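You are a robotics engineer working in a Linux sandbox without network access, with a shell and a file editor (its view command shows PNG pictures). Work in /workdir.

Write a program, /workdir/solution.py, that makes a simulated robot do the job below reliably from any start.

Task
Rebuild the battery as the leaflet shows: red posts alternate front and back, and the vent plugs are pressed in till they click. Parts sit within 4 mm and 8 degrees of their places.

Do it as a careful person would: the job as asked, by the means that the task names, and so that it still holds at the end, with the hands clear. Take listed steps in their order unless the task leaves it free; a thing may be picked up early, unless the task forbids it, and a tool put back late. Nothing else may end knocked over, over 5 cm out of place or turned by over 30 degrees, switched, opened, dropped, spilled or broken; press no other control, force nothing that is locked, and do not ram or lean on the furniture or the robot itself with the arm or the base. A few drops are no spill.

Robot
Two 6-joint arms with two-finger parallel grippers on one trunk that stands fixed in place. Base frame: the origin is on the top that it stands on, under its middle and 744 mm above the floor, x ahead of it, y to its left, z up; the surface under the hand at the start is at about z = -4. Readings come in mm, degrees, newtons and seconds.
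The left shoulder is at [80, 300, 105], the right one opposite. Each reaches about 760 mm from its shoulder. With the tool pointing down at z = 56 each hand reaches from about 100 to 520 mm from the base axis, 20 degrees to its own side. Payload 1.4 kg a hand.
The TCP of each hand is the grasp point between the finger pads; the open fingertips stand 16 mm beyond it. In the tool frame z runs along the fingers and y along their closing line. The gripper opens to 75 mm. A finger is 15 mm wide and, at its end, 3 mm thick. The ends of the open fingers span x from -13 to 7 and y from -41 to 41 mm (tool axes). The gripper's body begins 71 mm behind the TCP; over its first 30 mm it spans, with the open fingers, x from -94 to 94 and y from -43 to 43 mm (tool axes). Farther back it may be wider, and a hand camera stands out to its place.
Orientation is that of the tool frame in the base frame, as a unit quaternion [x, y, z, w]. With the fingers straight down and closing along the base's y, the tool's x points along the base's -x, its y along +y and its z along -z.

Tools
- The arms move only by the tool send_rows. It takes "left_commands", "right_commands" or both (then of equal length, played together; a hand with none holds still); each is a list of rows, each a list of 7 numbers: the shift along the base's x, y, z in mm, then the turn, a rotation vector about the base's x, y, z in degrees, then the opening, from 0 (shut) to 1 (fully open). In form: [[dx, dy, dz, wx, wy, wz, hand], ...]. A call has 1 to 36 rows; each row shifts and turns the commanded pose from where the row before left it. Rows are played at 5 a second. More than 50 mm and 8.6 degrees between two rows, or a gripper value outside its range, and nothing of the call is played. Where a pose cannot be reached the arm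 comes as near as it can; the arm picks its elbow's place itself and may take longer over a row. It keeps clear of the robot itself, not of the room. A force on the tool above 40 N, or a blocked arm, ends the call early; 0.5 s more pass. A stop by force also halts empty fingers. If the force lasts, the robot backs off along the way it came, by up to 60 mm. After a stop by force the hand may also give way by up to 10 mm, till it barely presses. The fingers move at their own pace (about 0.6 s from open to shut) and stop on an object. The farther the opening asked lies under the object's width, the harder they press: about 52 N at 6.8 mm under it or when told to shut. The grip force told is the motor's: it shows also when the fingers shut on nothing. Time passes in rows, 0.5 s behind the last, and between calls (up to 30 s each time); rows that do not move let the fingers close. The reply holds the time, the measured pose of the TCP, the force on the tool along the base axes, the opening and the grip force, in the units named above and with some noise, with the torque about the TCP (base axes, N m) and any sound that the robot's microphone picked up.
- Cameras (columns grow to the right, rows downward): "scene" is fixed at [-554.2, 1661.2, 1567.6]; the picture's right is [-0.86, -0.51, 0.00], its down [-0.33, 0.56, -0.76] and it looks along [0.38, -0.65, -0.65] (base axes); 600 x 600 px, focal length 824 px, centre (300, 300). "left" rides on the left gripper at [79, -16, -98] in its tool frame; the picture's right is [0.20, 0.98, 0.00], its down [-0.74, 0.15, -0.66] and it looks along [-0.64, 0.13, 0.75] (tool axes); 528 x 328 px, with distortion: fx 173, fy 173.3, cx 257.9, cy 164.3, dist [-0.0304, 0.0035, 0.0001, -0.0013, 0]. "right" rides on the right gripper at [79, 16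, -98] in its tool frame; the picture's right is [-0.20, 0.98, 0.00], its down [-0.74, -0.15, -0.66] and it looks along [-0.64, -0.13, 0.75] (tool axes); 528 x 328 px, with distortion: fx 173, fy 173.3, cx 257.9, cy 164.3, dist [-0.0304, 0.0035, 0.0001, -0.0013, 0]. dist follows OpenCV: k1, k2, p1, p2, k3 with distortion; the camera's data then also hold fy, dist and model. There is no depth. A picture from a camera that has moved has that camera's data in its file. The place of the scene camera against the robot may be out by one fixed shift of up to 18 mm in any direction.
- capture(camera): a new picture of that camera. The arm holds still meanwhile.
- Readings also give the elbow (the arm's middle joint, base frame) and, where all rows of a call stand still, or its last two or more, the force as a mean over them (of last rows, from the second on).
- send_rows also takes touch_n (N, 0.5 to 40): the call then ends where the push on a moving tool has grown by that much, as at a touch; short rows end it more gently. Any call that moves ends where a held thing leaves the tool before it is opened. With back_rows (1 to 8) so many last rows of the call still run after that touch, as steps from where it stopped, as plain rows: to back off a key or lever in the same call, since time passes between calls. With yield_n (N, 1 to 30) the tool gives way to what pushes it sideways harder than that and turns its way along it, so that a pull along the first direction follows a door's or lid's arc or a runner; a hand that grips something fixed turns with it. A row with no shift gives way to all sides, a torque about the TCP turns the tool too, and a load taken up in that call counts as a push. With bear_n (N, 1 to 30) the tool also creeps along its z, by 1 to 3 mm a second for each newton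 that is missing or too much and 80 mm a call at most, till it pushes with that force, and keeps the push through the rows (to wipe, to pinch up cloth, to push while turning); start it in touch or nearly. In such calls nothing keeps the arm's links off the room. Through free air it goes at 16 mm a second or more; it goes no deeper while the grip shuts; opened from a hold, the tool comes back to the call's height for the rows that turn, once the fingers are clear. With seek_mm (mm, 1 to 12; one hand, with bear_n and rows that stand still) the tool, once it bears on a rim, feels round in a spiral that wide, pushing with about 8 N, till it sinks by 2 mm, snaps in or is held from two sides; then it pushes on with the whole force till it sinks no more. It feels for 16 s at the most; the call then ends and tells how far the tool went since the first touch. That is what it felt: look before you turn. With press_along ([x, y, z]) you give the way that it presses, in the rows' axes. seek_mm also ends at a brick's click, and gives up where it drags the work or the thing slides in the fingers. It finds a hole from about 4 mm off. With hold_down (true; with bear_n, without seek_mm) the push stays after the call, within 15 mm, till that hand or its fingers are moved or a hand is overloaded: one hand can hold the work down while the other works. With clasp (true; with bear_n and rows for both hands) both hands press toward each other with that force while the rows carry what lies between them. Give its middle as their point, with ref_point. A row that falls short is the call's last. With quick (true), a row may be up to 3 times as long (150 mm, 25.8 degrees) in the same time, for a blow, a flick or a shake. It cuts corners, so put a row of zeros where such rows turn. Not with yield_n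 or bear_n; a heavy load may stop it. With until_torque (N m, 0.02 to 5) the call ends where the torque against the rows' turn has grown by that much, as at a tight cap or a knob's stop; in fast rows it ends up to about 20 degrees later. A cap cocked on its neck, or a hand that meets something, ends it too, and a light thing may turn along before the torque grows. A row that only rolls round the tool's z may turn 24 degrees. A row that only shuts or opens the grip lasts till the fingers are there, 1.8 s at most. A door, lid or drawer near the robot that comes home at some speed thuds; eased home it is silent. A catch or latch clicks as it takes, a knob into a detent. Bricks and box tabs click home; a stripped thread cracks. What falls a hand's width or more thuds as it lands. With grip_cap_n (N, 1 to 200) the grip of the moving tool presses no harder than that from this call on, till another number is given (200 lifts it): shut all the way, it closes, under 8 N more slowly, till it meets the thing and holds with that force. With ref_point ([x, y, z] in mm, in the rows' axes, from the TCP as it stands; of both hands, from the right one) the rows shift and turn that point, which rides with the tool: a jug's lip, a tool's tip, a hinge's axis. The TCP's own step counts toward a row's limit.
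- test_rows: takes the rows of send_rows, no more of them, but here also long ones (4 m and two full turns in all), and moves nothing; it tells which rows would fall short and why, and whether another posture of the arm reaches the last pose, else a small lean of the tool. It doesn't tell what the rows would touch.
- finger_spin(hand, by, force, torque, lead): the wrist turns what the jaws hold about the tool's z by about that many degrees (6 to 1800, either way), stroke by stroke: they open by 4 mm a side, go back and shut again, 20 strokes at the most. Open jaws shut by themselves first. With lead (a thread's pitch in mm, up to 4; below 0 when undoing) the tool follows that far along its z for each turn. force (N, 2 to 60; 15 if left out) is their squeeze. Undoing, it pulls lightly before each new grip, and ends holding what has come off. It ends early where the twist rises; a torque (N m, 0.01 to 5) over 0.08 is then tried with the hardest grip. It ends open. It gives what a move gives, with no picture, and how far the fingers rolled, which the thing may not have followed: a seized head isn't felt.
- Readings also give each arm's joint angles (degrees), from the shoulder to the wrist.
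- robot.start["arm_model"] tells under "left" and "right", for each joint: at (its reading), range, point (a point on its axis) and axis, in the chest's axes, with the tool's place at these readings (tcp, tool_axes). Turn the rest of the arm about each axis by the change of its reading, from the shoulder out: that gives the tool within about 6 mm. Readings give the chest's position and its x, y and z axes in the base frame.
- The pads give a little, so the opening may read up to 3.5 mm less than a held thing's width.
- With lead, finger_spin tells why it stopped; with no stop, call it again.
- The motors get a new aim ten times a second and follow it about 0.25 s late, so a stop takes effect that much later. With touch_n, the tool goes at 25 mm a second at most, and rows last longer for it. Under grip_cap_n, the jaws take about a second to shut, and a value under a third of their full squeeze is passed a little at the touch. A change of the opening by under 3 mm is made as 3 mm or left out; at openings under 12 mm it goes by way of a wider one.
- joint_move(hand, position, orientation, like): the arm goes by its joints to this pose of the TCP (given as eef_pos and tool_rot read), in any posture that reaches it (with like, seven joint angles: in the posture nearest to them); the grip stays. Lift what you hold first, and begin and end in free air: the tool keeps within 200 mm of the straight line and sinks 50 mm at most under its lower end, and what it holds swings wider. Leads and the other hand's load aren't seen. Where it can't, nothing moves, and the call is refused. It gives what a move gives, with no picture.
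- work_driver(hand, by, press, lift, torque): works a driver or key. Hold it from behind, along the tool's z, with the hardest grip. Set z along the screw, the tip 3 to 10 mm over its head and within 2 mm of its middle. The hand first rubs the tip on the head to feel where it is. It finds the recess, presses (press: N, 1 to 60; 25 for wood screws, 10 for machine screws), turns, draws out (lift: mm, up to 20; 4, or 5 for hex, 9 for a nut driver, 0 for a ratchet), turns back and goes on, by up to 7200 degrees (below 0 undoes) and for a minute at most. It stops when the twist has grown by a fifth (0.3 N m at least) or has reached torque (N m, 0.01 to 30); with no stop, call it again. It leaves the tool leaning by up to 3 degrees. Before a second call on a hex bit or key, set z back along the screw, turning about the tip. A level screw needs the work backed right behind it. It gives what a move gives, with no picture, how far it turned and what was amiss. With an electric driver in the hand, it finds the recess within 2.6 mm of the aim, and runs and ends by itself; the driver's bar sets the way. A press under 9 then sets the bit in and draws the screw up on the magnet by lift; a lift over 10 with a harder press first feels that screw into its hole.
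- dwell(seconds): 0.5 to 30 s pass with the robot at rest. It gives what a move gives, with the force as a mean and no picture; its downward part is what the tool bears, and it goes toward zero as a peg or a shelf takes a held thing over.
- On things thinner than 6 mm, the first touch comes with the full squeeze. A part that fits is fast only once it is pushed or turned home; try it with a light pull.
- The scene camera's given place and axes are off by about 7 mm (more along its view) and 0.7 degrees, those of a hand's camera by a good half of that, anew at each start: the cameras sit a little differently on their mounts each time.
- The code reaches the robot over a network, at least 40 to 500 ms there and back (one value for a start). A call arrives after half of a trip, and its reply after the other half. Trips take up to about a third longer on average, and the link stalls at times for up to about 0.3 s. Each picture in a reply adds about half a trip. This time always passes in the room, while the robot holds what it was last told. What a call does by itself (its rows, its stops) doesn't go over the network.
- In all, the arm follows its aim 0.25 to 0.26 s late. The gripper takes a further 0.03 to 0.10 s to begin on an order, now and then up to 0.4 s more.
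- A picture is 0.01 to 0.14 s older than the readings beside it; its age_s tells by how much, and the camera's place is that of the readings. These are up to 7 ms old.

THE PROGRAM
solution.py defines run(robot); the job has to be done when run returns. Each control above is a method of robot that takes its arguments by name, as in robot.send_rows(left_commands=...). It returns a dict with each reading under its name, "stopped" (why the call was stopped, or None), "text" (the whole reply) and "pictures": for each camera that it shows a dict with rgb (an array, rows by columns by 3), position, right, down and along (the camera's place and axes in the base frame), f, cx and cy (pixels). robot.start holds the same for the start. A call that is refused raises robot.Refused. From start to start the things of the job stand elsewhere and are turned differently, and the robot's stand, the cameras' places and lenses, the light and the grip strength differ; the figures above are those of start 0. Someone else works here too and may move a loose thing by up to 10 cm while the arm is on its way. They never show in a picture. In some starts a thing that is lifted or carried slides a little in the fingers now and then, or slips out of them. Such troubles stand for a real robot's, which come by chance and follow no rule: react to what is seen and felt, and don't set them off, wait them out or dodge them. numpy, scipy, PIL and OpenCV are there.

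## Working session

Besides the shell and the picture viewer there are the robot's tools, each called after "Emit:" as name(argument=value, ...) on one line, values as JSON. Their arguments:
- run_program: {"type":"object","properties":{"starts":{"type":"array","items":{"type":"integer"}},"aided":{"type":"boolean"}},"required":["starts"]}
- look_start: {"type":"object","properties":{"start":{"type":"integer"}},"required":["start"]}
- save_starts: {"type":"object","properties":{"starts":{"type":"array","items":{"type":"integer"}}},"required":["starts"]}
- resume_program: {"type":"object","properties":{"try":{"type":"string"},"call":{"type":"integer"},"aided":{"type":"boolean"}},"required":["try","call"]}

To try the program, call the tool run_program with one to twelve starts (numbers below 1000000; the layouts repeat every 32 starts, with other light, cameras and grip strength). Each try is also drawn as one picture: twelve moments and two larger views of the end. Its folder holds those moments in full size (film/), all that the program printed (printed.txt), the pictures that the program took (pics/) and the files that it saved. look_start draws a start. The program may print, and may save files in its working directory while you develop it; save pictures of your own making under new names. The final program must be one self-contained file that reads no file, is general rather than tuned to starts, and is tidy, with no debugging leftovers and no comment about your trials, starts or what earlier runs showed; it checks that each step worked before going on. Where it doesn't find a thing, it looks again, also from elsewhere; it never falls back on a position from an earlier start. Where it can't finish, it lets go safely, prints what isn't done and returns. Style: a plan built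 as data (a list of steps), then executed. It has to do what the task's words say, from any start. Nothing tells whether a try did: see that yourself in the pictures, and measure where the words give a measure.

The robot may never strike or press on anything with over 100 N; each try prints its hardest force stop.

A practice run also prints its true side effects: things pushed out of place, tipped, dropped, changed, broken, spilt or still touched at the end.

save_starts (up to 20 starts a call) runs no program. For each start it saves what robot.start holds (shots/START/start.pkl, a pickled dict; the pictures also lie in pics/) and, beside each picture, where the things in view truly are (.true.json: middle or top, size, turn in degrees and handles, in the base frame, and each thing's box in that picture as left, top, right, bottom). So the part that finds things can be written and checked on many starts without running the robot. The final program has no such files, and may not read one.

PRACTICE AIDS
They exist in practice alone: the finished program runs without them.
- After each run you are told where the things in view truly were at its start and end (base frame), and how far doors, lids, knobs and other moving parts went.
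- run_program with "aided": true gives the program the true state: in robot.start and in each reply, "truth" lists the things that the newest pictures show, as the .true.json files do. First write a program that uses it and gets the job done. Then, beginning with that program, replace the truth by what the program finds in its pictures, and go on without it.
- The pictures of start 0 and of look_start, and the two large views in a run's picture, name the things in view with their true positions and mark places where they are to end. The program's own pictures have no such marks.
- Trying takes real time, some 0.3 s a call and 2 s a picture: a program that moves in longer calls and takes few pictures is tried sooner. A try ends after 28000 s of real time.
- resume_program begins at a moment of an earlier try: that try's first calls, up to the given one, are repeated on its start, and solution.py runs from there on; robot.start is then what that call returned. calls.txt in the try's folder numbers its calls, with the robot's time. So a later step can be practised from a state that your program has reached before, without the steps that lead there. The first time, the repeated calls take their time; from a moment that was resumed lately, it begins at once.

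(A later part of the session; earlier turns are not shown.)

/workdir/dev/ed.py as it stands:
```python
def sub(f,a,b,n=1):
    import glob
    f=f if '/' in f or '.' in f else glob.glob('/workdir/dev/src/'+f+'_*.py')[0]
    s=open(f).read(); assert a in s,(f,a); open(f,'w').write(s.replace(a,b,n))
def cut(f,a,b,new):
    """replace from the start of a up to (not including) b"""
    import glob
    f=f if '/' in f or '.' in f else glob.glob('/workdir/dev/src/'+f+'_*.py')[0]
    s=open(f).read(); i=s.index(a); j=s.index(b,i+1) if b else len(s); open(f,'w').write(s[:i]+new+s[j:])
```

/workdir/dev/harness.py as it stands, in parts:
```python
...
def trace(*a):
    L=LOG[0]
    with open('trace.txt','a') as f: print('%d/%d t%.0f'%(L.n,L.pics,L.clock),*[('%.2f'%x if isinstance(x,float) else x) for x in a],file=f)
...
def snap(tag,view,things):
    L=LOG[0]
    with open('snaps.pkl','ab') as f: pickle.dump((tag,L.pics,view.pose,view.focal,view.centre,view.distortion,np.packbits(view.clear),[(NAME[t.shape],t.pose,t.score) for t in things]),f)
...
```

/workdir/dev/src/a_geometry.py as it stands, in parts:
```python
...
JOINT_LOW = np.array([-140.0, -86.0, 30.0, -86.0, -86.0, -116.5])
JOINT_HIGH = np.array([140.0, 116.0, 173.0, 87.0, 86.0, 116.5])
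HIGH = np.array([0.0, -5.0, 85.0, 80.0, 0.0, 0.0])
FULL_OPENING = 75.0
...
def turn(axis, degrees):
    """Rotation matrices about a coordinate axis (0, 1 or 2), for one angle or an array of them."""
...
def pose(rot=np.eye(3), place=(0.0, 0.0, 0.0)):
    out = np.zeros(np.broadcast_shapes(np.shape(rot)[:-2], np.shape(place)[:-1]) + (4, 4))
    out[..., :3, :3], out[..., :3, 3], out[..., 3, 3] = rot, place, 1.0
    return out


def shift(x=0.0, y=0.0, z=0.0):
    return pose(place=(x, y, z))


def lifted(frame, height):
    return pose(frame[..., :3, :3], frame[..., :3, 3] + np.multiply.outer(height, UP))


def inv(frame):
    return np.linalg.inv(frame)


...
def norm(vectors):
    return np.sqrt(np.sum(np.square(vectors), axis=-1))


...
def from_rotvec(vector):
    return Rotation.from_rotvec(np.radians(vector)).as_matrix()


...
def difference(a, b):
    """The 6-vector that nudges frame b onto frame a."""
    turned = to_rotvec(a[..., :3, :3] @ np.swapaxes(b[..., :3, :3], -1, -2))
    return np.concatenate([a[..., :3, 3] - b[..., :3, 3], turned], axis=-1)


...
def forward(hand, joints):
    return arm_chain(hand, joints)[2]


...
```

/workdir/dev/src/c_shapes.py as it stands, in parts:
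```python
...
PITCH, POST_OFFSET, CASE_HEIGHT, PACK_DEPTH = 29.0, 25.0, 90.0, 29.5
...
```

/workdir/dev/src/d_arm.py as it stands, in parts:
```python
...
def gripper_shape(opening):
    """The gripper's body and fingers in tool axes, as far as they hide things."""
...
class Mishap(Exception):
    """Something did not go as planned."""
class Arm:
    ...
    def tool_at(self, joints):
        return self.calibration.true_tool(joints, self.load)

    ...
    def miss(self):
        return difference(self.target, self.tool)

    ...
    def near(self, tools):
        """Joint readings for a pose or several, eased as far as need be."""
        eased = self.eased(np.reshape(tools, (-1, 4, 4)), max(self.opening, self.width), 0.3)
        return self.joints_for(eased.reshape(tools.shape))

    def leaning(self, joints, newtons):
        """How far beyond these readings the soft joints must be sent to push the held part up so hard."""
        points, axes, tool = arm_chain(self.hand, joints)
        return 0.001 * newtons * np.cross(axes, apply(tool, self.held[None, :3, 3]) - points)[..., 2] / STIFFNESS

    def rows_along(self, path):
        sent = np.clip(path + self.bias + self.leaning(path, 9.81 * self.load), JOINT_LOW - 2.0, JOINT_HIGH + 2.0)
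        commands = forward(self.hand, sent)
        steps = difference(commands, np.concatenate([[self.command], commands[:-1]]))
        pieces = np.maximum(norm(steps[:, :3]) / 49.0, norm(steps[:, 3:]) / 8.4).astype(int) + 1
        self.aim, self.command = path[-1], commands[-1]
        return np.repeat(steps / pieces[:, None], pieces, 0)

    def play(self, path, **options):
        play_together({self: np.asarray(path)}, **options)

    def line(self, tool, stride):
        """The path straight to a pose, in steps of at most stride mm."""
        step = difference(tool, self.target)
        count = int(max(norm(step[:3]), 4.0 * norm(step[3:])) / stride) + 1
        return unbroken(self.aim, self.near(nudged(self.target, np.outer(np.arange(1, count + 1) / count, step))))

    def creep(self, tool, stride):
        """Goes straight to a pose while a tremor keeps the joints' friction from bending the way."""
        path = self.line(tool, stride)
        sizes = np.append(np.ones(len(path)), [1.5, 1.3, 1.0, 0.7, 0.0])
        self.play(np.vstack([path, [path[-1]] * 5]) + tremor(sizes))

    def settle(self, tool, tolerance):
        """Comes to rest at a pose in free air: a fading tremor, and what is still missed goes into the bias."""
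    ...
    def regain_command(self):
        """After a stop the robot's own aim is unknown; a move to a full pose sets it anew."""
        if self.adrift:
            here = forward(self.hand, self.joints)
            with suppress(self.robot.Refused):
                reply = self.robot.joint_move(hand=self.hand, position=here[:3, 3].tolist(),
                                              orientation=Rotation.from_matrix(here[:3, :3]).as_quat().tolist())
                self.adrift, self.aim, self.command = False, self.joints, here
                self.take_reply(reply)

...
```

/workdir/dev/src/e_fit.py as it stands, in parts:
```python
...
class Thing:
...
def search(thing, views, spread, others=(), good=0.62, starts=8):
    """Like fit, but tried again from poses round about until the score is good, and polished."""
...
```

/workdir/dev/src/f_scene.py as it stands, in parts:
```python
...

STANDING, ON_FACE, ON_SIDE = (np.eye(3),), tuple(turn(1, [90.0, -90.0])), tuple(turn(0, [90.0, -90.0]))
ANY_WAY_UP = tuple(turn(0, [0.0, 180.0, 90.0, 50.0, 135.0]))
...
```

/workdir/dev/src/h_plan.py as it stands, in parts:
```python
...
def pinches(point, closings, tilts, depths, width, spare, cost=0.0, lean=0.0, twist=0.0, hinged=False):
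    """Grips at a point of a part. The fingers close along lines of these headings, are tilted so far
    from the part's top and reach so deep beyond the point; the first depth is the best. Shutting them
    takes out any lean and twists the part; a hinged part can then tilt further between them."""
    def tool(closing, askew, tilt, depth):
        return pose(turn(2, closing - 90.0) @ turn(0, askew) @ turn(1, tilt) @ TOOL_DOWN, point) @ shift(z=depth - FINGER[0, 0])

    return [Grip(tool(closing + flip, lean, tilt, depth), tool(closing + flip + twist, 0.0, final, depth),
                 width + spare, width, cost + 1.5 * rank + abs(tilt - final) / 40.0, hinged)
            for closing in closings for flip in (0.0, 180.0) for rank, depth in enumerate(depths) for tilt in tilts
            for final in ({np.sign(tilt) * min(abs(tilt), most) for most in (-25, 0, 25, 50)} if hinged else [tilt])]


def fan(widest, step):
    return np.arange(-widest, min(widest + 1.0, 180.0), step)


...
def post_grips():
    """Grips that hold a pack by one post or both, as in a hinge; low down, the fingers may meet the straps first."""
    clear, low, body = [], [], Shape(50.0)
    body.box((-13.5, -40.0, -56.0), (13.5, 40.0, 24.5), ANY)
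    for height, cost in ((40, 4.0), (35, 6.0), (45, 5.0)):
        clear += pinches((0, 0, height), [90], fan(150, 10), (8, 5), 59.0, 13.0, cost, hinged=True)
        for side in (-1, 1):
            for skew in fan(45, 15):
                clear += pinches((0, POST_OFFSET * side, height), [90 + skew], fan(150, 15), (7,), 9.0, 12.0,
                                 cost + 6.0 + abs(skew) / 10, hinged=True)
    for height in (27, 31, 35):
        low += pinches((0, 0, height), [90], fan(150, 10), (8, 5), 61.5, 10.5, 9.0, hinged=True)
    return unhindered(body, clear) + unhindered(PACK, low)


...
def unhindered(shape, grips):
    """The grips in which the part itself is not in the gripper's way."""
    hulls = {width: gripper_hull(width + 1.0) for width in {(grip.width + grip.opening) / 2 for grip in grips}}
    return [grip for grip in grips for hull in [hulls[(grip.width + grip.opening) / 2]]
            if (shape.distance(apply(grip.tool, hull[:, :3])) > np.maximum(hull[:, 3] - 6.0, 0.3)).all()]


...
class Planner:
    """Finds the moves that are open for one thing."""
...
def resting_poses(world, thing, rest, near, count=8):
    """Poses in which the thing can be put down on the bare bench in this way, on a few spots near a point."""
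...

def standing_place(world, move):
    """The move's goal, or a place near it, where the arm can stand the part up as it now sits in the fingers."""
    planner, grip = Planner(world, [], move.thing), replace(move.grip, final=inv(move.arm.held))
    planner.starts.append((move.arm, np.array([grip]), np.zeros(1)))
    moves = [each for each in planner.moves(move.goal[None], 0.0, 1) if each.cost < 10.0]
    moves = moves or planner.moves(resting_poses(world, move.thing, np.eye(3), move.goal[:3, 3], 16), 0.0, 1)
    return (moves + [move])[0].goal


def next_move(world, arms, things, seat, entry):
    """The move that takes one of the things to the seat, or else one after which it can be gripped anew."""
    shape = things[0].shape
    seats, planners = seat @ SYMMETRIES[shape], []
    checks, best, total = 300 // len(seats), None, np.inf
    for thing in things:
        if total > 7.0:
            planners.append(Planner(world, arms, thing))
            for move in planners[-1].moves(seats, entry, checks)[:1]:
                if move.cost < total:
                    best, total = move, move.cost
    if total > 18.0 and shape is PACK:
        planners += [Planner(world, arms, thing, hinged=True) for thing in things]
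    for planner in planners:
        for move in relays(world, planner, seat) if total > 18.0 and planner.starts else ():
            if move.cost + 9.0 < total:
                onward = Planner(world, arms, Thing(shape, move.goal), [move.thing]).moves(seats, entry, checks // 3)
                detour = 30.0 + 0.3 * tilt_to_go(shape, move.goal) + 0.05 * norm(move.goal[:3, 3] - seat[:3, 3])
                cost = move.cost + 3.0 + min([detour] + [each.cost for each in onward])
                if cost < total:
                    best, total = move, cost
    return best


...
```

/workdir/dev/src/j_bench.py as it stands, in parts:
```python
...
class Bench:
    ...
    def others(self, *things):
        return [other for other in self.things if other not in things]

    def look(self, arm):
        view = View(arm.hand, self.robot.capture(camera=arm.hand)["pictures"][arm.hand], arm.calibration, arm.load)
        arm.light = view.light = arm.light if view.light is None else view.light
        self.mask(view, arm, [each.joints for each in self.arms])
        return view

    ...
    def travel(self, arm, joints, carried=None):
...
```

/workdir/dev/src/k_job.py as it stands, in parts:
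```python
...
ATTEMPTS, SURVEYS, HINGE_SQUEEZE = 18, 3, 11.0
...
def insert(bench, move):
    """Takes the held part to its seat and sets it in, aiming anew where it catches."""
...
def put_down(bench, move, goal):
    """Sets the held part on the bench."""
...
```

```bash
cd /workdir/dev; cat src/j_bench.py src/k_job.py; cat harness.py x3.py x5.py ed.py
```

```text
# --------------------------------------------------------------------------------------------------
# Keeping track of the bench
# --------------------------------------------------------------------------------------------------

SURVEY = np.array([[yaw, -25, 95, 86, 25, -110] for yaw in np.linspace(68, -90, 8)]
                  + [[yaw, 15, 55, 84, 25, -110] for yaw in np.linspace(-68, 48, 6)]
                  + [[25, 5, 75, 86, 0, -65], [-5, 12, 70, 80, -12, -25], [-32, 0, 80, 86, 12, 15], [15, 5, 76, 86, 8, 55]]
                  + [[yaw, 15, 55, 84, -25, 110] for yaw in np.linspace(68, -48, 6)]
                  + [[yaw, -25, 95, 86, -25, 110] for yaw in np.linspace(-68, 90, 8)], float)
PARKED = np.array([0.0, 0.0, 80.0, 80.0, 0.0, 0.0])
SURE = 0.5


def swung_out(arm, joints, degrees):
    return joints + np.eye(6)[0] * degrees * SIDE[arm.hand]


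def settled(thing):
    """The thing's pose with a slight tilt taken for noise; a round part's x axis is made level."""
    rot = thing.pose[:3, :3]
    upward = rot[:, np.argmax(np.abs(rot[2]))]
    upward = upward * np.sign(upward[2])
    if angle_between(upward, UP) < 2.0 + 130.0 / thing.shape.radius:
        rot = from_rotvec(unit(np.cross(upward, UP)) * angle_between(upward, UP)) @ rot
    if thing.shape in (PLUG, COVER):
        level = unit(np.cross(UP, rot[:, 2]) + [1e-6, 0.0, 0.0])
        rot = np.column_stack([level, np.cross(rot[:, 2], level), rot[:, 2]])
    return pose(rot, thing.place)


class Bench:
    """The robot at its bench: moves the arms clear of everything and knows where the parts are."""

    def __init__(self, robot):
        self.robot, self.arms = robot, [Arm(robot, hand) for hand in SIDE]
        self.arms[1].partner, self.arms[0].partner = self.arms
        self.things, self.fixed, self.stations, self.world = [], [], {}, None
        self.expected, self.unfinished, self.unclear = None, None, None

    @property
    def case(self):
        return self.fixed[0]

    def loose(self, shape):
        return [thing for thing in self.things if thing.shape is shape and thing not in self.fixed]

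    def others(self, *things):
        return [other for other in self.things if other not in things]

    def look(self, arm):
        view = View(arm.hand, self.robot.capture(camera=arm.hand)["pictures"][arm.hand], arm.calibration, arm.load)
        arm.light = view.light = arm.light if view.light is None else view.light
        self.mask(view, arm, [each.joints for each in self.arms])
        return view

    def mask(self, view, arm, postures):
        balls = np.vstack([each.calibration.links(joints) for each, joints in zip(self.arms, postures)])
        mask_robot(view, view.pose @ inv(arm.calibration.mount), arm.width, balls)

    def travel(self, arm, joints, carried=None):
        if joint_margin(joints) < -6.0:
            raise Mishap("it is out of reach")
        hull = gripper_hull(max(arm.opening, arm.width))
        if carried:
            skin = apply(arm.held, lattice(carried.shape.low, carried.shape.high, 25.0))
            hull = np.vstack([hull, np.column_stack([skin, np.full(len(skin), 3.0)])])
        arm.regain_command()
        arm.play(route(self.world, arm, joints, hull, [carried]))

    def park(self, but=None):
        for arm in self.arms:
            if arm is not but and norm(arm.aim - swung_out(arm, PARKED, 75.0)) > 1.0:
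                self.travel(arm, swung_out(arm, PARKED, 75.0))

    def sweep(self, stations):
        """New pictures from these stations, each an arm and the number of a survey pose."""
        views = []
        for arm in self.arms:
            arm.regain_command()
        for number in sorted({number for _, number in stations}):
            paths = {arm: joint_line(arm.aim, swung_out(arm, SURVEY[number], 16.0), 42.0) for arm in self.arms}
            play_together({arm: np.vstack([path, path[-1]]) for arm, path in paths.items()})
            for arm in self.arms:
                if (arm, number) in stations:
                    self.stations[arm, number] = self.look(arm)
                    views.append(self.stations[arm, number])
        return views

    def survey(self):
        """Looks over the whole bench; the first time, that also calibrates the arms."""
        if self.world:
            self.park()
        else:
            play_together({arm: joint_line(arm.aim, swung_out(arm, PARKED, 16.0)) for arm in self.arms})
        views = self.sweep([(arm, number) for arm in self.arms for number in range(len(SURVEY))])
        if not self.world:
            calibrate(views, {arm.hand: arm.calibration for arm in self.arms})
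            for (arm, number), view in self.stations.items():
                self.mask(view, arm, [swung_out(each, SURVEY[number], 16.0) for each in self.arms])
        self.take_stock(views, AREA)
        self.world = World(self.things, obstacle_heights(Votes(views, AREA, 150.0, self.things)))

    def look_around(self, place):
        """Looks anew at the surroundings of a place."""
        self.park()
        telling = nearest_views(self.stations.values(), place * [1, 1, 0] + 40.0 * UP, 14)
        views = self.sweep([station for station, view in self.stations.items() if view in telling])
        self.take_stock(views, np.clip(place[:2] + [[-180.0], [180.0]], *AREA))

    def take_stock(self, views, area):
        """Forgets the parts in the area that the views don't bear out, and searches it for missing ones."""
        for thing in self.others(*self.fixed):
            if (thing.place[:2] > area[0] + 30.0).all() and (thing.place[:2] < area[1] - 30.0).all():
                others = self.others(thing)
                seen = refined(thing, nearest_views(views, thing.place, 8, others), others, 0.6)
                trace('  recheck', NAME[thing.shape], thing.place, seen.score)  #DEV
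                if seen.score < SURE:
                    self.things.remove(thing)
                else:
                    thing.pose = settled(seen)
        self.look_in_seat(views)
        for shapes in ((CASE, LID, PACK), (PLUG, COVER, LINK)):
            trusted = [thing.shape for thing in self.things if len(thing.failures) < 3 or thing in self.fixed]
            missing = {shape: KINDS[shape].count - trusted.count(shape) for shape in shapes}
            if max(missing.values()) > 0:
                self.add_parts(Votes(views, area, 132.0, self.things), views, missing)
        self.fixed = self.fixed or self.loose(CASE)

    def look_in_seat(self, views):
        """A part that has gone missing may have dropped into the seat that it was meant for."""
        seated = self.expected
        if seated and sum(thing.shape is seated.shape for thing in self.things) < KINDS[seated.shape].count:
            seen = refined(seated, nearest_views(views, seated.place + 30.0 * UP, 8), self.things, 0.6)
            trace('  in seat?', seen.score, difference(seen.pose, seated.pose))  #DEV
            if seen.score > SURE + 0.1 and not any(overlap(seen, other) for other in self.things if other.shape is seen.shape):
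                self.things.append(seen)

    def add_parts(self, votes, views, missing):
        for shape, count in missing.items():
            for thing in find_parts(votes, views, shape, count, self.things)[:count] if count > 0 else ():
                trace('  found', NAME[shape], thing.place, angle_between(thing.pose[:3, 2], UP), thing.score, miss(thing))  #DEV
                if thing.score > SURE or shape is CASE:
                    self.things.append(Thing(shape, settled(thing), thing.score))


# --------------------------------------------------------------------------------------------------
# Handling the parts
# --------------------------------------------------------------------------------------------------

ATTEMPTS, SURVEYS, HINGE_SQUEEZE = 18, 3, 11.0
MASSES = {PACK: 0.5, LID: 0.1}
PUSHES = {PLUG: 36.0, COVER: 24.0}
TAPS = np.array([(0.0, 0.0), (1.0, 0.0), (-0.5, 0.9), (-0.5, -0.9)])


def inspect(bench, arm, thing):
    """The thing as a close look shows it, with a low score if it isn't there."""
    views, others, lean = [bench.look(arm)], bench.others(thing), 1.0 + 40.0 / thing.shape.radius
    seen = search(thing, views, [3.0, 3.0, 0.8, lean, lean, 4.0], others, starts=4)
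    seen.score *= min(1.0, 0.3 + colour_match(seen, views, others))
    trace(' look', seen.score, difference(seen.pose, thing.pose), miss(seen)); snap('look', views[0], [seen])  #DEV
    return right_way_up(seen, views, others)


def approach(bench, move):
    """Goes over the part and corrects its pose; tells whether the move still suits it."""
    arm, thing = move.arm, move.thing
    bench.park(but=arm)
    arm.opening, arm.bias = move.grip.opening, np.zeros(6)
    above = lifted(thing.pose @ move.grip.tool, LIFT)
    outlook = viewpoint(bench.world, arm, thing, above)
    bench.travel(arm, arm.near(outlook))
    seen = inspect(bench, arm, thing)
    if seen.score < SURE:
        raise Mishap("it is not where it was")
    moved = norm(apply(settled(seen), thing.shape.skin[:, :3]) - apply(thing.pose, thing.shape.skin[:, :3])).max()
    thing.pose = settled(seen)
    if moved < 6.0 and outlook is not above:
        bench.travel(arm, arm.near(lifted(thing.pose @ move.grip.tool, LIFT)))
    return moved < 6.0


def grasp(move, newtons):
    arm, tool = move.arm, move.thing.pose @ move.grip.tool
    arm.settle(lifted(tool, 20.0), 1.5)
    if norm(arm.miss[:3]) > 5.0:
        raise Mishap("the hand is held up above it")
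    arm.creep(tool, 6.0)
    trace(' at grasp', -arm.miss)  #DEV
    for gain, tolerance in ((0.7, 1.5), (0.4, 3.0)):
        if tolerance < norm(arm.miss[:3]) < 13.0 and arm.miss[2] > -7.0:
            arm.bias += gain * (arm.aim - arm.joints)
            arm.creep(tool, 6.0)
            trace(' at grasp', -arm.miss)  #DEV
    if norm(difference(arm.tool, tool)[:3]) > 4.5:
        raise Mishap("the fingers don't get round it")
    arm.grip(0.0, newtons)
    trace(' width', arm.width, -arm.miss, arm.robot.last[arm.hand + '_grip_force'])  #DEV
    if not -4.0 < arm.width - move.grip.width < 2.5:
        raise Mishap("the fingers did not close on it")
    arm.held, arm.clicked = inv(arm.tool) @ tool @ inv(move.grip.final), False


def let_go(arm, spare, rise):
    arm.load = 0.0
    arm.grip(arm.width + spare)
    arm.bias = np.zeros(6)
    arm.play(arm.line(lifted(arm.target, rise), 12.0))


def measure_held(bench, move, doubt):
    """Takes a picture and corrects how the part sits in the fingers; returns the picture."""
    arm, thing = move.arm, move.thing
    view = bench.look(arm)
    tool, unmasked = arm.tool_at(view.joints), copy(view)
    unmasked.clear, others = np.ones_like(view.clear), [Thing(gripper_shape(arm.width), tool), *bench.others(thing)]
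    spread = np.kron(np.eye(2), tool[:3, :3]) @ np.diag([1.5, 1.5, 1.5, 1.5, 6.0 if move.grip.hinged else 2.5, 2.5])
    for scale in (doubt, 2.5):
        seen = search(Thing(thing.shape, tool @ arm.held), [unmasked], scale * spread, others)
        trace(' held', seen.score, difference(inv(tool) @ seen.pose, arm.held), miss(seen), arm.width); snap('held', unmasked, [seen])  #DEV
        if seen.score > 0.47:
            arm.held, thing.pose = inv(tool) @ seen.pose, seen.pose
            return view
    raise Mishap("it doesn't sit right in the fingers")


def sighted_goal(bench, view, move):
    """The move's goal, corrected by where this view shows the battery."""
    base = [thing for thing in bench.fixed if thing.shape in (CASE, LID)][-1]
    spread = [2.5, 2.5, 1.5, 0.5, 0.5, 1.0] if base.shape is LID else [2.0, 2.0, 0.3, 0.2, 0.2, 0.6]
    seen = fit(base, [view], spread, bench.others(base))
    trace(' base', seen.score, difference(seen.pose, base.pose))  #DEV
    return pose(turn(2, difference(seen.pose, base.pose)[5]) @ move.goal[:3, :3], (seen.pose @ inv(base.pose) @ move.goal)[:3, 3])


def lower(move, tool):
    """Lowers the held part into its seat and pushes it home; tells whether it went in."""
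    arm, shape, entry = move.arm, move.thing.shape, move.entry
    arm.settle(lifted(tool, entry + 6.0), 0.8)
    for height in [entry - 10.0] * (entry > 20.0) + [release_height(shape, inv(arm.held), entry) - 1.0]:
        arm.creep(lifted(tool, height), 3.0 if height > entry - 30.0 else 8.0)
        trace(' lowered', height, difference(arm.tool @ arm.held, lifted(tool, height) @ arm.held))  #DEV
        if (arm.tool @ arm.held - arm.target @ arm.held)[2, 3] > 6.0 + 4.0 * (shape is COVER):
            return False
    if shape in PUSHES and not arm.clicked:
        arm.press(PUSHES[shape])
    return arm.clicked or shape is not PLUG


def insert(bench, move):
    """Takes the held part to its seat and sets it in, aiming anew where it catches."""
    arm, entry = move.arm, move.entry
    bench.travel(arm, arm.near(lifted(move.goal @ inv(arm.held), entry + 18.0)), move.thing)
    goal = move.goal
    for tap in TAPS:
        arm.settle(lifted(goal @ inv(arm.held), entry + 10.0), 2.5)
        goal = sighted_goal(bench, measure_held(bench, move, 0.8), move)
        if lower(move, shift(*(tap * (1.3 + 0.015 * entry))) @ goal @ inv(arm.held)):
            return
    raise Mishap("it doesn't go in")


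def check_seat(bench, move):
    """Looks at the part that was just set in, and notes where it truly is."""
    thing, view = move.thing, bench.look(move.arm)
    goal = sighted_goal(bench, view, move)
    seen = search(Thing(thing.shape, goal), [view], [1.2, 1.2, 3.0, 2.0, 2.0, 2.0], bench.others(thing), starts=4)
    trace(' after', seen.score, difference(seen.pose, goal), miss(thing), move.arm.clicked); snap('after', view, [seen])  #DEV
    if seen.score < SURE:
        bench.things.remove(thing)
        raise Mishap("it is not where it was put")
    thing.pose = move.goal @ inv(goal) @ seen.pose


def put_down(bench, move, goal):
    """Sets the held part on the bench."""
    arm = move.arm
    above = lifted(goal @ inv(arm.held), 25.0)
    bench.travel(arm, arm.near(above), move.thing)
    arm.settle(above, 4.0)
    with suppress(Mishap):
        measure_held(bench, move, 1.0)
    arm.play(arm.line(lifted(goal @ inv(arm.held), 15.0), 8.0))
    arm.creep(lifted(goal @ inv(arm.held), -1.0), 4.0)
    move.thing.pose = goal
    trace(' put down', -arm.miss, miss(move.thing))  #DEV


def tip_up(move):
    """Raises the posts of a lying pack, which turn between the fingers, and then grips them firmly."""
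    arm, pack, foot = move.arm, move.thing, foot_of(move.thing)
    shares = np.linspace(0.0, 1.0, 21)[1:, None]
    packs = nudged(pack.pose @ foot, shares * difference(tipped(pack) @ foot, pack.pose @ foot)) @ inv(foot)
    grips = nudged(move.grip.tool, shares * difference(move.grip.final, move.grip.tool))
    arm.load, pack.pose = 0.7 * MASSES[PACK], packs[-1]
    arm.play(unbroken(arm.aim, arm.near(packs @ grips)))
    arm.creep(arm.target, 4.0)
    trace(' tipped', difference(move.grip.final, move.grip.tool), -arm.miss, arm.width, arm.robot.last[arm.hand + '_grip_force'])  #DEV
    arm.grip(0.0)
    if abs(arm.width - move.grip.width) > 5.5:
        raise Mishap("it slipped while it was tipped up")
    arm.held = inv(arm.target) @ pack.pose


def carry(bench, move):
    """Takes the part to its goal and lets it go there."""
    arm, thing = move.arm, move.thing
    tipping = move.grip.hinged and lies(thing)
    grasp(move, HINGE_SQUEEZE if tipping else 200.0)
    if tipping:
        tip_up(move)
    arm.load, move.origin = MASSES.get(thing.shape, 0.0), move.goal if tipping else thing.pose
    path = arm.line(lifted(arm.target, LIFT), 10.0)
    arm.play(np.vstack([path, path[-1]]))
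    if arm.load:
        measure_held(bench, move, 1.5 if tipping else 1.0)
    if move.grip.hinged:
        move.origin = move.goal = standing_place(bench.world, move)
    if move.entry:
        insert(bench, move)
    else:
        put_down(bench, move, move.goal)
    thing.pose, move.origin = move.goal, None
    let_go(arm, 6.0 if move.entry else move.grip.opening - move.grip.width, max(LIFT, move.entry - 30.0))
    if move.entry and not arm.clicked:
        check_seat(bench, move)
    elif not move.entry and tilt_to_go(thing.shape, move.goal) > 1.0:
        bench.things.remove(thing)
        bench.unclear = thing.place


def recover(bench):
    """After a mishap: puts back what the hand still carries, lets go and withdraws the hand."""
    move = bench.unfinished
    if move:
        arm, origin, move.origin = move.arm, move.origin, None
        if arm.holding and origin is not None:
            arm.play(arm.line(lifted(arm.target, 25.0), 12.0))
            put_down(bench, move, origin)
        else:
            bench.unclear = arm.tool[:3, 3]
        let_go(arm, 8.0 * arm.holding, LIFT)
        bench.unfinished = None


def in_seat(thing, seat):
    steps = difference(thing.pose, seat @ SYMMETRIES[thing.shape])
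    turned = norm(steps[:, 3:5]) + np.abs(steps[:, 5]) * (thing.shape not in (PLUG, COVER))
    return norm(steps[0, :2]) < 3.2 and -6.0 < steps[0, 2] < 2.8 and turned.min() < 8.0


def advance(bench, step, patience):
    """Makes one move toward the step's end; tells whether there was one to make."""
    seat = bench.case.pose @ step.seat
    bench.expected = Thing(step.shape, seat)
    parts = [thing for thing in bench.loose(step.shape) if len(thing.failures) < patience]
    parts.sort(key=lambda thing: (len(thing.failures), norm(thing.place - seat[:3, 3])))
    move = parts and next_move(bench.world, bench.arms, parts, seat, step.entry)
    if move:
        bench.unfinished, tool = move, move.thing.pose @ move.grip.tool
        trace('==', step.name, move.arm.hand, move.thing.place, 'w%d' % move.grip.width, 'tilt %d>%d' % (angle_between(tool[:3, 2], -UP), angle_between((move.goal @ move.grip.final)[:3, 2], -UP)), move.cost, 'SEAT' if move.entry else 'posts' if move.grip.hinged else 'relay', 'part %d>%d' % (angle_between(move.thing.pose[:3, 2], UP), angle_between(move.goal[:3, 2], UP)))  #DEV
        move.thing.failures.append((move.arm.hand, tool))
        if approach(bench, move):
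            carry(bench, move)
        move.thing.failures.pop()
        bench.unfinished = None
    return bool(move)


def seated_part(bench, step):
    """The part that sits in the step's seat as it should, if any."""
    if bench.fixed and (not step.clicks or any(arm.clicked for arm in bench.arms)):
        return next((thing for thing in bench.loose(step.shape) if in_seat(thing, bench.case.pose @ step.seat)), None)
    return None


def carry_out(bench, step):
    """Works at one step of the plan; tells whether its part is in its seat in the end."""
    surveys = 0
    for arm in bench.arms:
        arm.clicked = False
    for _ in range(ATTEMPTS):
        try:
            recover(bench)
            if bench.unclear is not None:
                bench.look_around(bench.unclear)
                bench.unclear = None
            part = seated_part(bench, step)
            if part:
                part.pose = bench.case.pose @ step.seat
                bench.fixed.append(part)
                return True
            if not (bench.fixed and advance(bench, step, 4 + 2 * surveys)):
                surveys += 1
                if surveys > SURVEYS:
                    break
                bench.survey()
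        except (Mishap, bench.robot.Refused, np.linalg.LinAlgError) as mishap:
            print(f"{step.name}: {mishap}")
            trace('MISHAP', mishap)  #DEV
    return False


def withdraw(bench):
    """Empties the hands and takes them clear of the work."""
    for _ in range(3):
        with suppress(Mishap, bench.robot.Refused):
            recover(bench)
            if bench.world:
                bench.park()
            return


def run(robot):
    bench, plan = Bench(robot), build_plan()
    while plan and carry_out(bench, plan[0]):
        trace('DONE', plan[0].name); dump(bench)  #DEV
        plan.pop(0)
    withdraw(bench)
    print("Not done: " + ", ".join(step.name for step in plan) if plan else "The battery is rebuilt.")


import pickle, time, os, sys, re, traceback, resource
np.set_printoptions(precision=1, suppress=True, linewidth=220, floatmode='fixed')
NAME={PACK:'pack',LID:'lid',LINK:'link',PLUG:'plug',COVER:'cover',CASE:'case'}; BYNAME={v:k for k,v in NAME.items()}
LOG=[None]; GT=[None]; PAIRS=[]
def trace(*a):
    L=LOG[0]
    with open('trace.txt','a') as f: print('%d/%d t%.0f'%(L.n,L.pics,L.clock),*[('%.2f'%x if isinstance(x,float) else x) for x in a],file=f)
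def miss(t):
    """truth minus belief"""
    G=np.eye(4) if GT[0] is None else GT[0]
    c=[(norm(d),d,x) for x in LOG[0].truth if NAME[t.shape] in x['name'] and 'blue' not in x['name'] for d in [apply(inv(G),[x['centre']])[0]-t.place]]
    if not c: return ''
    _,d,x=min(c,key=lambda e:e[0]); return 'T%s t%d/%d'%(d,x['tilt'],angle_between(t.pose[:3,2],UP)) if _<60 else ''
class Logged:
    def __init__(s, robot):
        s.r=robot; s.start=robot.start; s.Refused=robot.Refused; s.f=open('log.pkl','wb'); s.n=0; s.pics=0; s.put('start',{},robot.start); s.clock=0; LOG[0]=s; s.truth=[]
    def put(s,name,kw,r):
        r=dict(r); r['pictures']={c:{k:v for k,v in p.items() if k!='rgb'} for c,p in r.get('pictures',{}).items()}
        pickle.dump((name,kw,r),s.f); s.f.flush()
    def __getattr__(s,name):
        def call(**kw):
            if s.n>LIMIT: raise KeyboardInterrupt
            r=getattr(s.r,name)(**kw); s.n+=1; s.pics+=name=='capture'; s.put(name,kw,r); s.clock=r.get('clock',s.clock); s.truth=r.get('truth') or s.truth
            if name!='capture': s.last=r
            for line in r.get('text','').splitlines():
                if any(w in line.lower() for w in ('sound','heard','click','thud','short','microph')): trace('TEXT',line[:160])
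            return r
        return call
def snap(tag,view,things):
    L=LOG[0]
    with open('snaps.pkl','ab') as f: pickle.dump((tag,L.pics,view.pose,view.focal,view.centre,view.distortion,np.packbits(view.clear),[(NAME[t.shape],t.pose,t.score) for t in things]),f)
def dump(bench):
    with open('state.pkl','ab') as f: pickle.dump((LOG[0].n,LOG[0].pics,{a.hand:a.calibration.errors for a in bench.arms},[(NAME[t.shape],t.pose,t.score,t.failures,t in bench.fixed) for t in bench.things]),f)
    np.save('H.npy',bench.world.heights.astype(np.float16))
def cached(bench):
    s=int(re.search(r'start(\d+)',os.getcwd()).group(1)); d='/workdir/runs/%s_start%d'%('009' if s==16 else '011',s)
    Ps,err,GT[0]=pickle.load(open(d+'/cal.pkl','rb'))
    for a in bench.arms: a.calibration.errors=err[a.hand]
    th=[Thing(BYNAME[n],p,sc) for n,p,sc in pickle.load(open(d+'/things.pkl','rb')) if sc>.5 or n=='case']
    for t in th: t.pose=settled(t)
    bench.things+=th; bench.fixed=th[:1]; bench.world=World(bench.things,np.load(d+'/H.npy'))
    for k,P in enumerate(Ps):
        a=bench.arms[k%2]; v=View(a.hand,bench.robot.start['pictures'][a.hand],a.calibration,0.); v.pose=P; bench.mask(v,a,[b.joints for b in bench.arms]); bench.stations[a,k//2]=v
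    play_together({a:joint_line(a.aim,swung_out(a,PARKED,16.)) for a in bench.arms}); return s
LIMIT=800; ATTEMPTS=9; SURVEYS=1
def run(robot):
    robot=Logged(robot); bench=Bench(robot); s=cached(bench); plan=build_plan()
    try:
        while plan and carry_out(bench, plan[0]): trace('DONE',plan.pop(0).name); dump(bench)
        withdraw(bench)
    except BaseException: trace(traceback.format_exc())
    dump(bench); print('left',len(plan),'cpu %.0f'%time.process_time(),'MB',resource.getrusage(0).ru_maxrss//1024)
LIMIT=130; ATTEMPTS=4; SURVEYS=0
def run(robot):
    robot=Logged(robot); bench=Bench(robot); s=cached(bench); plan=build_plan()
    for t in bench.loose(PACK):
        if not lies(t): t.failures=[('x',np.eye(4))]*9
    KINDS[PACK]=replace(KINDS[PACK],count=1)
    try:
        print(carry_out(bench, plan[2]))
        withdraw(bench)
    except BaseException: trace(traceback.format_exc())
    dump(bench); print('cpu %.0f'%time.process_time(),'MB',resource.getrusage(0).ru_maxrss//1024)
def sub(f,a,b,n=1):
    import glob
    f=f if '/' in f or '.' in f else glob.glob('/workdir/dev/src/'+f+'_*.py')[0]
    s=open(f).read(); assert a in s,(f,a); open(f,'w').write(s.replace(a,b,n))
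def cut(f,a,b,new):
    """replace from the start of a up to (not including) b"""
    import glob
    f=f if '/' in f or '.' in f else glob.glob('/workdir/dev/src/'+f+'_*.py')[0]
    s=open(f).read(); i=s.index(a); j=s.index(b,i+1) if b else len(s); open(f,'w').write(s[:i]+new+s[j:])
```

```bash
cd /workdir/runs; ls | tail -30; grep -h -B6 "held up above\|don't get round" 019_*/trace.txt | cut -c1-170 | head -70
```

```text
011_start20
011_start22
011_start3
011_start31
011_start5
011_start7
012_start16
013_start16
014_start16
014_start3
014_start5
015_start0
015_start16
015_start3
015_start5
016_start16
016_start3
017_start16
018_start0
018_start22
018_start5
018_start7
019_start1
019_start11
019_start19
019_start22
019_start3
019_start31
019_start5
019_start7
1/0 t4 == plate pack of cell 3 left [564.7 624.9  27.8] w9 tilt 51>50 26.55 posts part 71>0
4/1 t10  look 0.73 [-3.5 -0.3 -0.2  0.3  2.7  0.8] T[ 3.6 -0.1  1.4] t72/71
5/1 t12    settle [-1.3  0.4 -6.6 -0.1  0.5  0.2] [ 0.0  0.3  0.6 -0.4  0.2 -0.0]
6/1 t14    settle [ 1.5 -2.1  1.5 -0.0 -0.1 -0.2] [-0.2 -0.1 -0.1  0.1 -0.0  0.1]
7/1 t17    settle [ 0.6  1.9  5.5  0.2 -0.3 -0.0] [ 0.1 -0.0 -1.0  0.6 -0.1 -0.1]
7/1 t17 MISHAP the hand is held up above it
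--
38/13 t68 == plate pack of cell 3 left [467.4 747.1  22.8] w61 tilt 48>50 54.41 posts part 81>0
42/14 t95  look 0.69 [-1.4 -2.9 -0.4  3.4 -1.8 -0.5] T[1.2 2.3 1.5] t78/77
43/14 t98    settle [-0.4  2.5  7.7  0.8 -0.7  0.3] [ 0.1 -0.7  0.1 -0.5  0.2  0.0]
44/14 t100    settle [ 1.5 -0.6  0.3 -0.1  0.0 -0.2] [-0.1  0.2 -0.4  0.3 -0.1 -0.1]
45/14 t102    settle [-0.5 -1.5 -4.4 -0.3  0.5  0.0] [-0.1  0.2  0.3  0.1  0.2  0.0]
46/14 t105  at grasp [ 0.6  1.8  8.2  0.5 -0.5  0.0]
46/14 t105 MISHAP the fingers don't get round it
--
1/0 t4 == plate pack of cell 3 right [477.4 -46.7  21.1] w61 tilt 29>25 17.13 posts part 80>0
4/1 t11  look 0.61 [-0.2  1.9  0.3  0.5 -1.2  0.4] T[ 0.2 -1.9 -0.4] t80/79
5/1 t14    settle [ 2.4 -0.3  5.4  0.4 -0.7 -0.2] [-0.2 -0.4 -0.3 -0.0 -0.0 -0.0]
6/1 t16    settle [ 0.5  0.4  3.1  0.4 -0.4 -0.1] [-0.0 -0.5  0.2 -0.3  0.0 -0.1]
7/1 t19    settle [-1.1 -0.1 -1.3 -0.2  0.3  0.1] [0.0 0.1 0.0 0.2 0.1 0.1]
8/1 t21  at grasp [ 2.1 -0.1  7.6  0.4 -0.8 -0.3]
8/1 t21 MISHAP the fingers don't get round it
```

```bash
cd /workdir/dev; cp -r src old/src7; cat > e1.py <<'EOF'
from ed import *
sub('a','HIGH = np.array([0.0, -5.0, 85.0','JOINT_STOPS = np.array([[-147.0, -87.9, 24.0, -87.9, -87.9, -117.9], [147.0, 117.9, 174.9, 87.9, 87.9, 117.9]])\nHIGH = np.array([0.0, -5.0, 85.0')
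sub('d','''    def rows_along(self, path):
        sent = np.clip(path + self.bias + self.leaning(path, 9.81 * self.load), JOINT_LOW - 2.0, JOINT_HIGH + 2.0)
        commands = forward(self.hand, sent)
''','''    def commands_for(self, path):
        return forward(self.hand, np.clip(path + self.bias + self.leaning(path, 9.81 * self.load), *JOINT_STOPS))

    def rows_along(self, path):
        commands = self.commands_for(path)
''')
sub('d','''            here = forward(self.hand, self.joints)
''','''            here = self.commands_for(self.joints)
''')
sub('f','''STANDING, ON_FACE, ON_SIDE = (np.eye(3),), tuple(turn(1, [90.0, -90.0])), tuple(turn(0, [90.0, -90.0]))''','''STANDING, ON_FACE, ON_SIDE = (np.eye(3),), tuple(turn(1, [90.0, -90.0, 50.0, -50.0])), tuple(turn(0, [90.0, -90.0]))''')
sub('h','''width + spare, width, cost + 1.5 * rank + abs(tilt - final) / 40.0, hinged)''','''width + spare, width, cost + 1.5 * rank + abs(tilt - final) / 40.0 + hinged * (final / 28.0) ** 2, hinged)''')
cut('h','''    for height, cost in ((40, 4.0)''','''    return unhindered(body''','''    for height, cost in ((40, 4.0), (35, 6.0), (45, 5.0)):
        clear += pinches((0, 0, height), [90], fan(150, 10), (10, 7), 59.0, 13.0, cost, hinged=True)
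        for side in (-1, 1):
            for skew in fan(45, 15):
                clear += pinches((0, POST_OFFSET * side, height), [90 + skew], fan(150, 15), (8,), 9.0, 12.0,
                                 cost + 8.0 + abs(skew) / 10, hinged=True)
    for height in (27, 31, 35):
        low += pinches((0, 0, height), [90], fan(150, 10), (10, 7), 61.5, 10.5, 11.0, hinged=True)
''')
cut('h','def standing_place','def next_move','''def standing_place(world, move, goal):
    """The goal, or a place near it, where the arm can stand the part up as it now sits in the fingers."""
    planner, grip = Planner(world, [], move.thing), replace(move.grip, final=inv(move.arm.held))
    planner.starts.append((move.arm, np.array([grip]), np.zeros(1)))
    moves = [each for each in planner.moves(goal[None], 0.0, 1) if each.cost < 10.0]
    moves = moves or planner.moves(resting_poses(world, move.thing, np.eye(3), goal[:3, 3], 16), 0.0, 1)
    return moves[0].goal if moves else goal


''')
sub('k','ATTEMPTS, SURVEYS, HINGE_SQUEEZE = 18, 3, 11.0','ATTEMPTS, SURVEYS, HINGE_SQUEEZE = 18, 3, 19.0')
sub('k','''    if norm(arm.miss[:3]) > 5.0:
''','''    if norm(arm.miss[:3] * [1, 1, 0.6]) > 6.0:
''')
sub('k','''< 13.0 and arm.miss[2] > -7.0:''','''< 13.0:''')
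cut('k','def measure_held','def sighted_goal','''def swung_poses(move):
    """How a pack may sit in the fingers that hold its posts: turned between them, and round a single post."""
    pivot, held = shift(z=5.0), move.arm.held
    turns = [(swing, spin) for swing in fan(36, 12) for spin in fan(60 * (move.grip.width < 20.0), 20)]
    return [pivot @ pose(turn(1, swing) @ from_rotvec(spin * held[:3, 2])) @ inv(pivot) @ held
            for swing, spin in sorted(turns, key=norm)]


def measure_held(bench, move, doubt):
    """Takes a picture and corrects how the part sits in the fingers; returns the picture."""
    arm, thing = move.arm, move.thing
    view = bench.look(arm)
    tool, unmasked = arm.tool_at(view.joints), copy(view)
    unmasked.clear, others = np.ones_like(view.clear), [Thing(gripper_shape(arm.width), tool), *bench.others(thing)]
    spread = np.kron(np.eye(2), tool[:3, :3]) @ np.diag([1.5, 1.5, 1.5, 1.5, 6.0 if move.grip.hinged else 2.5, 2.5])
    seen = search(Thing(thing.shape, tool @ arm.held), [unmasked], doubt * spread, others)
    for held in swung_poses(move) if move.grip.hinged else [arm.held]:
        if seen.score < 0.47 + 0.1 * move.grip.hinged:
            again = search(Thing(thing.shape, tool @ held), [unmasked], 2.5 * spread, others, starts=8 - 7 * move.grip.hinged)
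            seen = max(seen, again, key=lambda each: each.score)
    trace(' held', seen.score, difference(inv(tool) @ seen.pose, arm.held), miss(seen), arm.width); snap('held', unmasked, [seen])  #DEV
    if seen.score < 0.47:
        raise Mishap("it doesn't sit right in the fingers")
    arm.held, thing.pose = inv(tool) @ seen.pose, seen.pose
    return view


''')
cut('k','def put_down','def tip_up','''def put_down(bench, move, goal):
    """Sets the held part on the bench, and lets the bench take its weight."""
    arm = move.arm
    for _ in range(3):
        goal = standing_place(bench.world, move, goal) if move.grip.hinged else goal
        above = lifted(goal @ inv(arm.held), 25.0)
        bench.travel(arm, arm.near(above), move.thing)
        arm.settle(above, 4.0)
        with suppress(Mishap):
            measure_held(bench, move, 1.0)
        if norm(difference(above @ arm.held, goal)[3:]) < 8.0:
            break
    arm.play(arm.line(lifted(goal @ inv(arm.held), 15.0), 8.0))
    for arm.load in sorted({arm.load, 0.3 * arm.load}, reverse=True):
        arm.creep(lifted(goal @ inv(arm.held), -1.0), 4.0)
    move.thing.pose = goal
    trace(' put down', -arm.miss, miss(move.thing))  #DEV


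''')
sub('k','''    if move.grip.hinged:
        move.origin = move.goal = standing_place(bench.world, move)
    if move.entry:
        insert(bench, move)
    else:
        put_down(bench, move, move.goal)
    thing.pose, move.origin = move.goal, None
''','''    if move.entry:
        insert(bench, move)
    else:
        put_down(bench, move, move.goal)
    move.origin = None
''')
sub('k','''goal @ inv(arm.held)):
            return
''','''goal @ inv(arm.held)):
            move.thing.pose = move.goal
            return
''')
sub('k','''move.goal if tipping else thing.pose''','''move.goal if move.grip.hinged else thing.pose''')
sub('k','''move.arm, move.origin, None
''','''move.arm, move.origin, None
        arm.regain_command()
''')
EOF
python3 e1.py; sed -n '/^def carry(/,/^def in_seat/p' src/k_job.py; cat q7.py | head -40
```

```text
def carry(bench, move):
    """Takes the part to its goal and lets it go there."""
    arm, thing = move.arm, move.thing
    tipping = move.grip.hinged and lies(thing)
    grasp(move, HINGE_SQUEEZE if tipping else 200.0)
    if tipping:
        tip_up(move)
    arm.load, move.origin = MASSES.get(thing.shape, 0.0), move.goal if move.grip.hinged else thing.pose
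    path = arm.line(lifted(arm.target, LIFT), 10.0)
    arm.play(np.vstack([path, path[-1]]))
    if arm.load:
        measure_held(bench, move, 1.5 if tipping else 1.0)
    if move.entry:
        insert(bench, move)
    else:
        put_down(bench, move, move.goal)
    move.origin = None
    let_go(arm, 6.0 if move.entry else move.grip.opening - move.grip.width, max(LIFT, move.entry - 30.0))
    if move.entry and not arm.clicked:
        check_seat(bench, move)
    elif not move.entry and tilt_to_go(thing.shape, move.goal) > 1.0:
        bench.things.remove(thing)
        bench.unclear = thing.place


def recover(bench):
    """After a mishap: puts back what the hand still carries, lets go and withdraws the hand."""
    move = bench.unfinished
    if move:
        arm, origin, move.origin = move.arm, move.origin, None
        arm.regain_command()
        if arm.holding and origin is not None:
            arm.play(arm.line(lifted(arm.target, 25.0), 12.0))
            put_down(bench, move, origin)
        else:
            bench.unclear = arm.tool[:3, 3]
        let_go(arm, 8.0 * arm.holding, LIFT)
        bench.unfinished = None


def in_seat(thing, seat):
from dl import *
class FR:
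    def __init__(s,d): s.start=readlog(d)[0][2]
for s in map(int,sys.argv[1:]):
  Ps,err,G=pickle.load(open(DS[s]+'/cal.pkl','rb')); r=FR(DS[s]); arms=[Arm(r,h) for h in SIDE]
  for a in arms: a.calibration.errors=err[a.hand]
  th=[t for t in things_of(s) if t.score>.45]; t0=time.time(); W=World(th,np.load(DS[s]+'/H.npy')); case=th[0]; loose=th[1:]; o='== %d'%s
  for t in loose: t.pose=settled(t)
  for st in build_plan():
    seat=case.pose@st.seat; t0=time.time(); o+=' '
    for k in range(5):
        c=sorted([t for t in loose if t.shape is st.shape],key=lambda t:norm(t.place-case.place))
        if not c: o+='none'; break
        m=next_move(W,arms,c,seat,st.entry)
        if m is None: t=c[0]; o+='FAIL%s(%d)%s'%(NAME[t.shape],angle_between(t.pose[:3,2],UP),t.place.round()); t.pose=seat; loose.remove(t); break
        t=m.thing
        if m.cost>12 or not m.entry or k: o+='%s(%d)%s%d:%d>%d/%.0f'%(NAME[t.shape][:2],angle_between(t.pose[:3,2],UP),m.arm.hand[0],m.grip.width,angle_between((t.pose@m.grip.tool)[:3,2],-UP),angle_between((m.goal@m.grip.final)[:3,2],-UP),m.cost)
        else: o+='.'
        t.pose=m.goal
        if m.entry: loose.remove(t); break
        if t.shape in (PLUG,COVER,LINK):
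            a=angle_between(t.pose[:3,2],UP); t.pose=pose(from_rotvec(unit(np.cross(UP,t.pose[:3,2]))*(round(a/90)*90-a))@t.pose[:3,:3],t.place); t.pose[2,3]-=apply(t.pose,t.shape.edges[:,:3])[:,2].min()
        t.pose=settled(t); o+='+'
    if time.time()-t0>4: o+='[%.0fs]'%(time.time()-t0)
  print(o,flush=True)
```

```bash
cd /workdir/dev; cat src/*.py harness.py x5.py > ../solution.py; time python3 -c "import sys; sys.path.insert(0,'/workdir'); import solution"
```

```text
real	0m2.012s
user	0m2.148s
sys	0m0.043s
```

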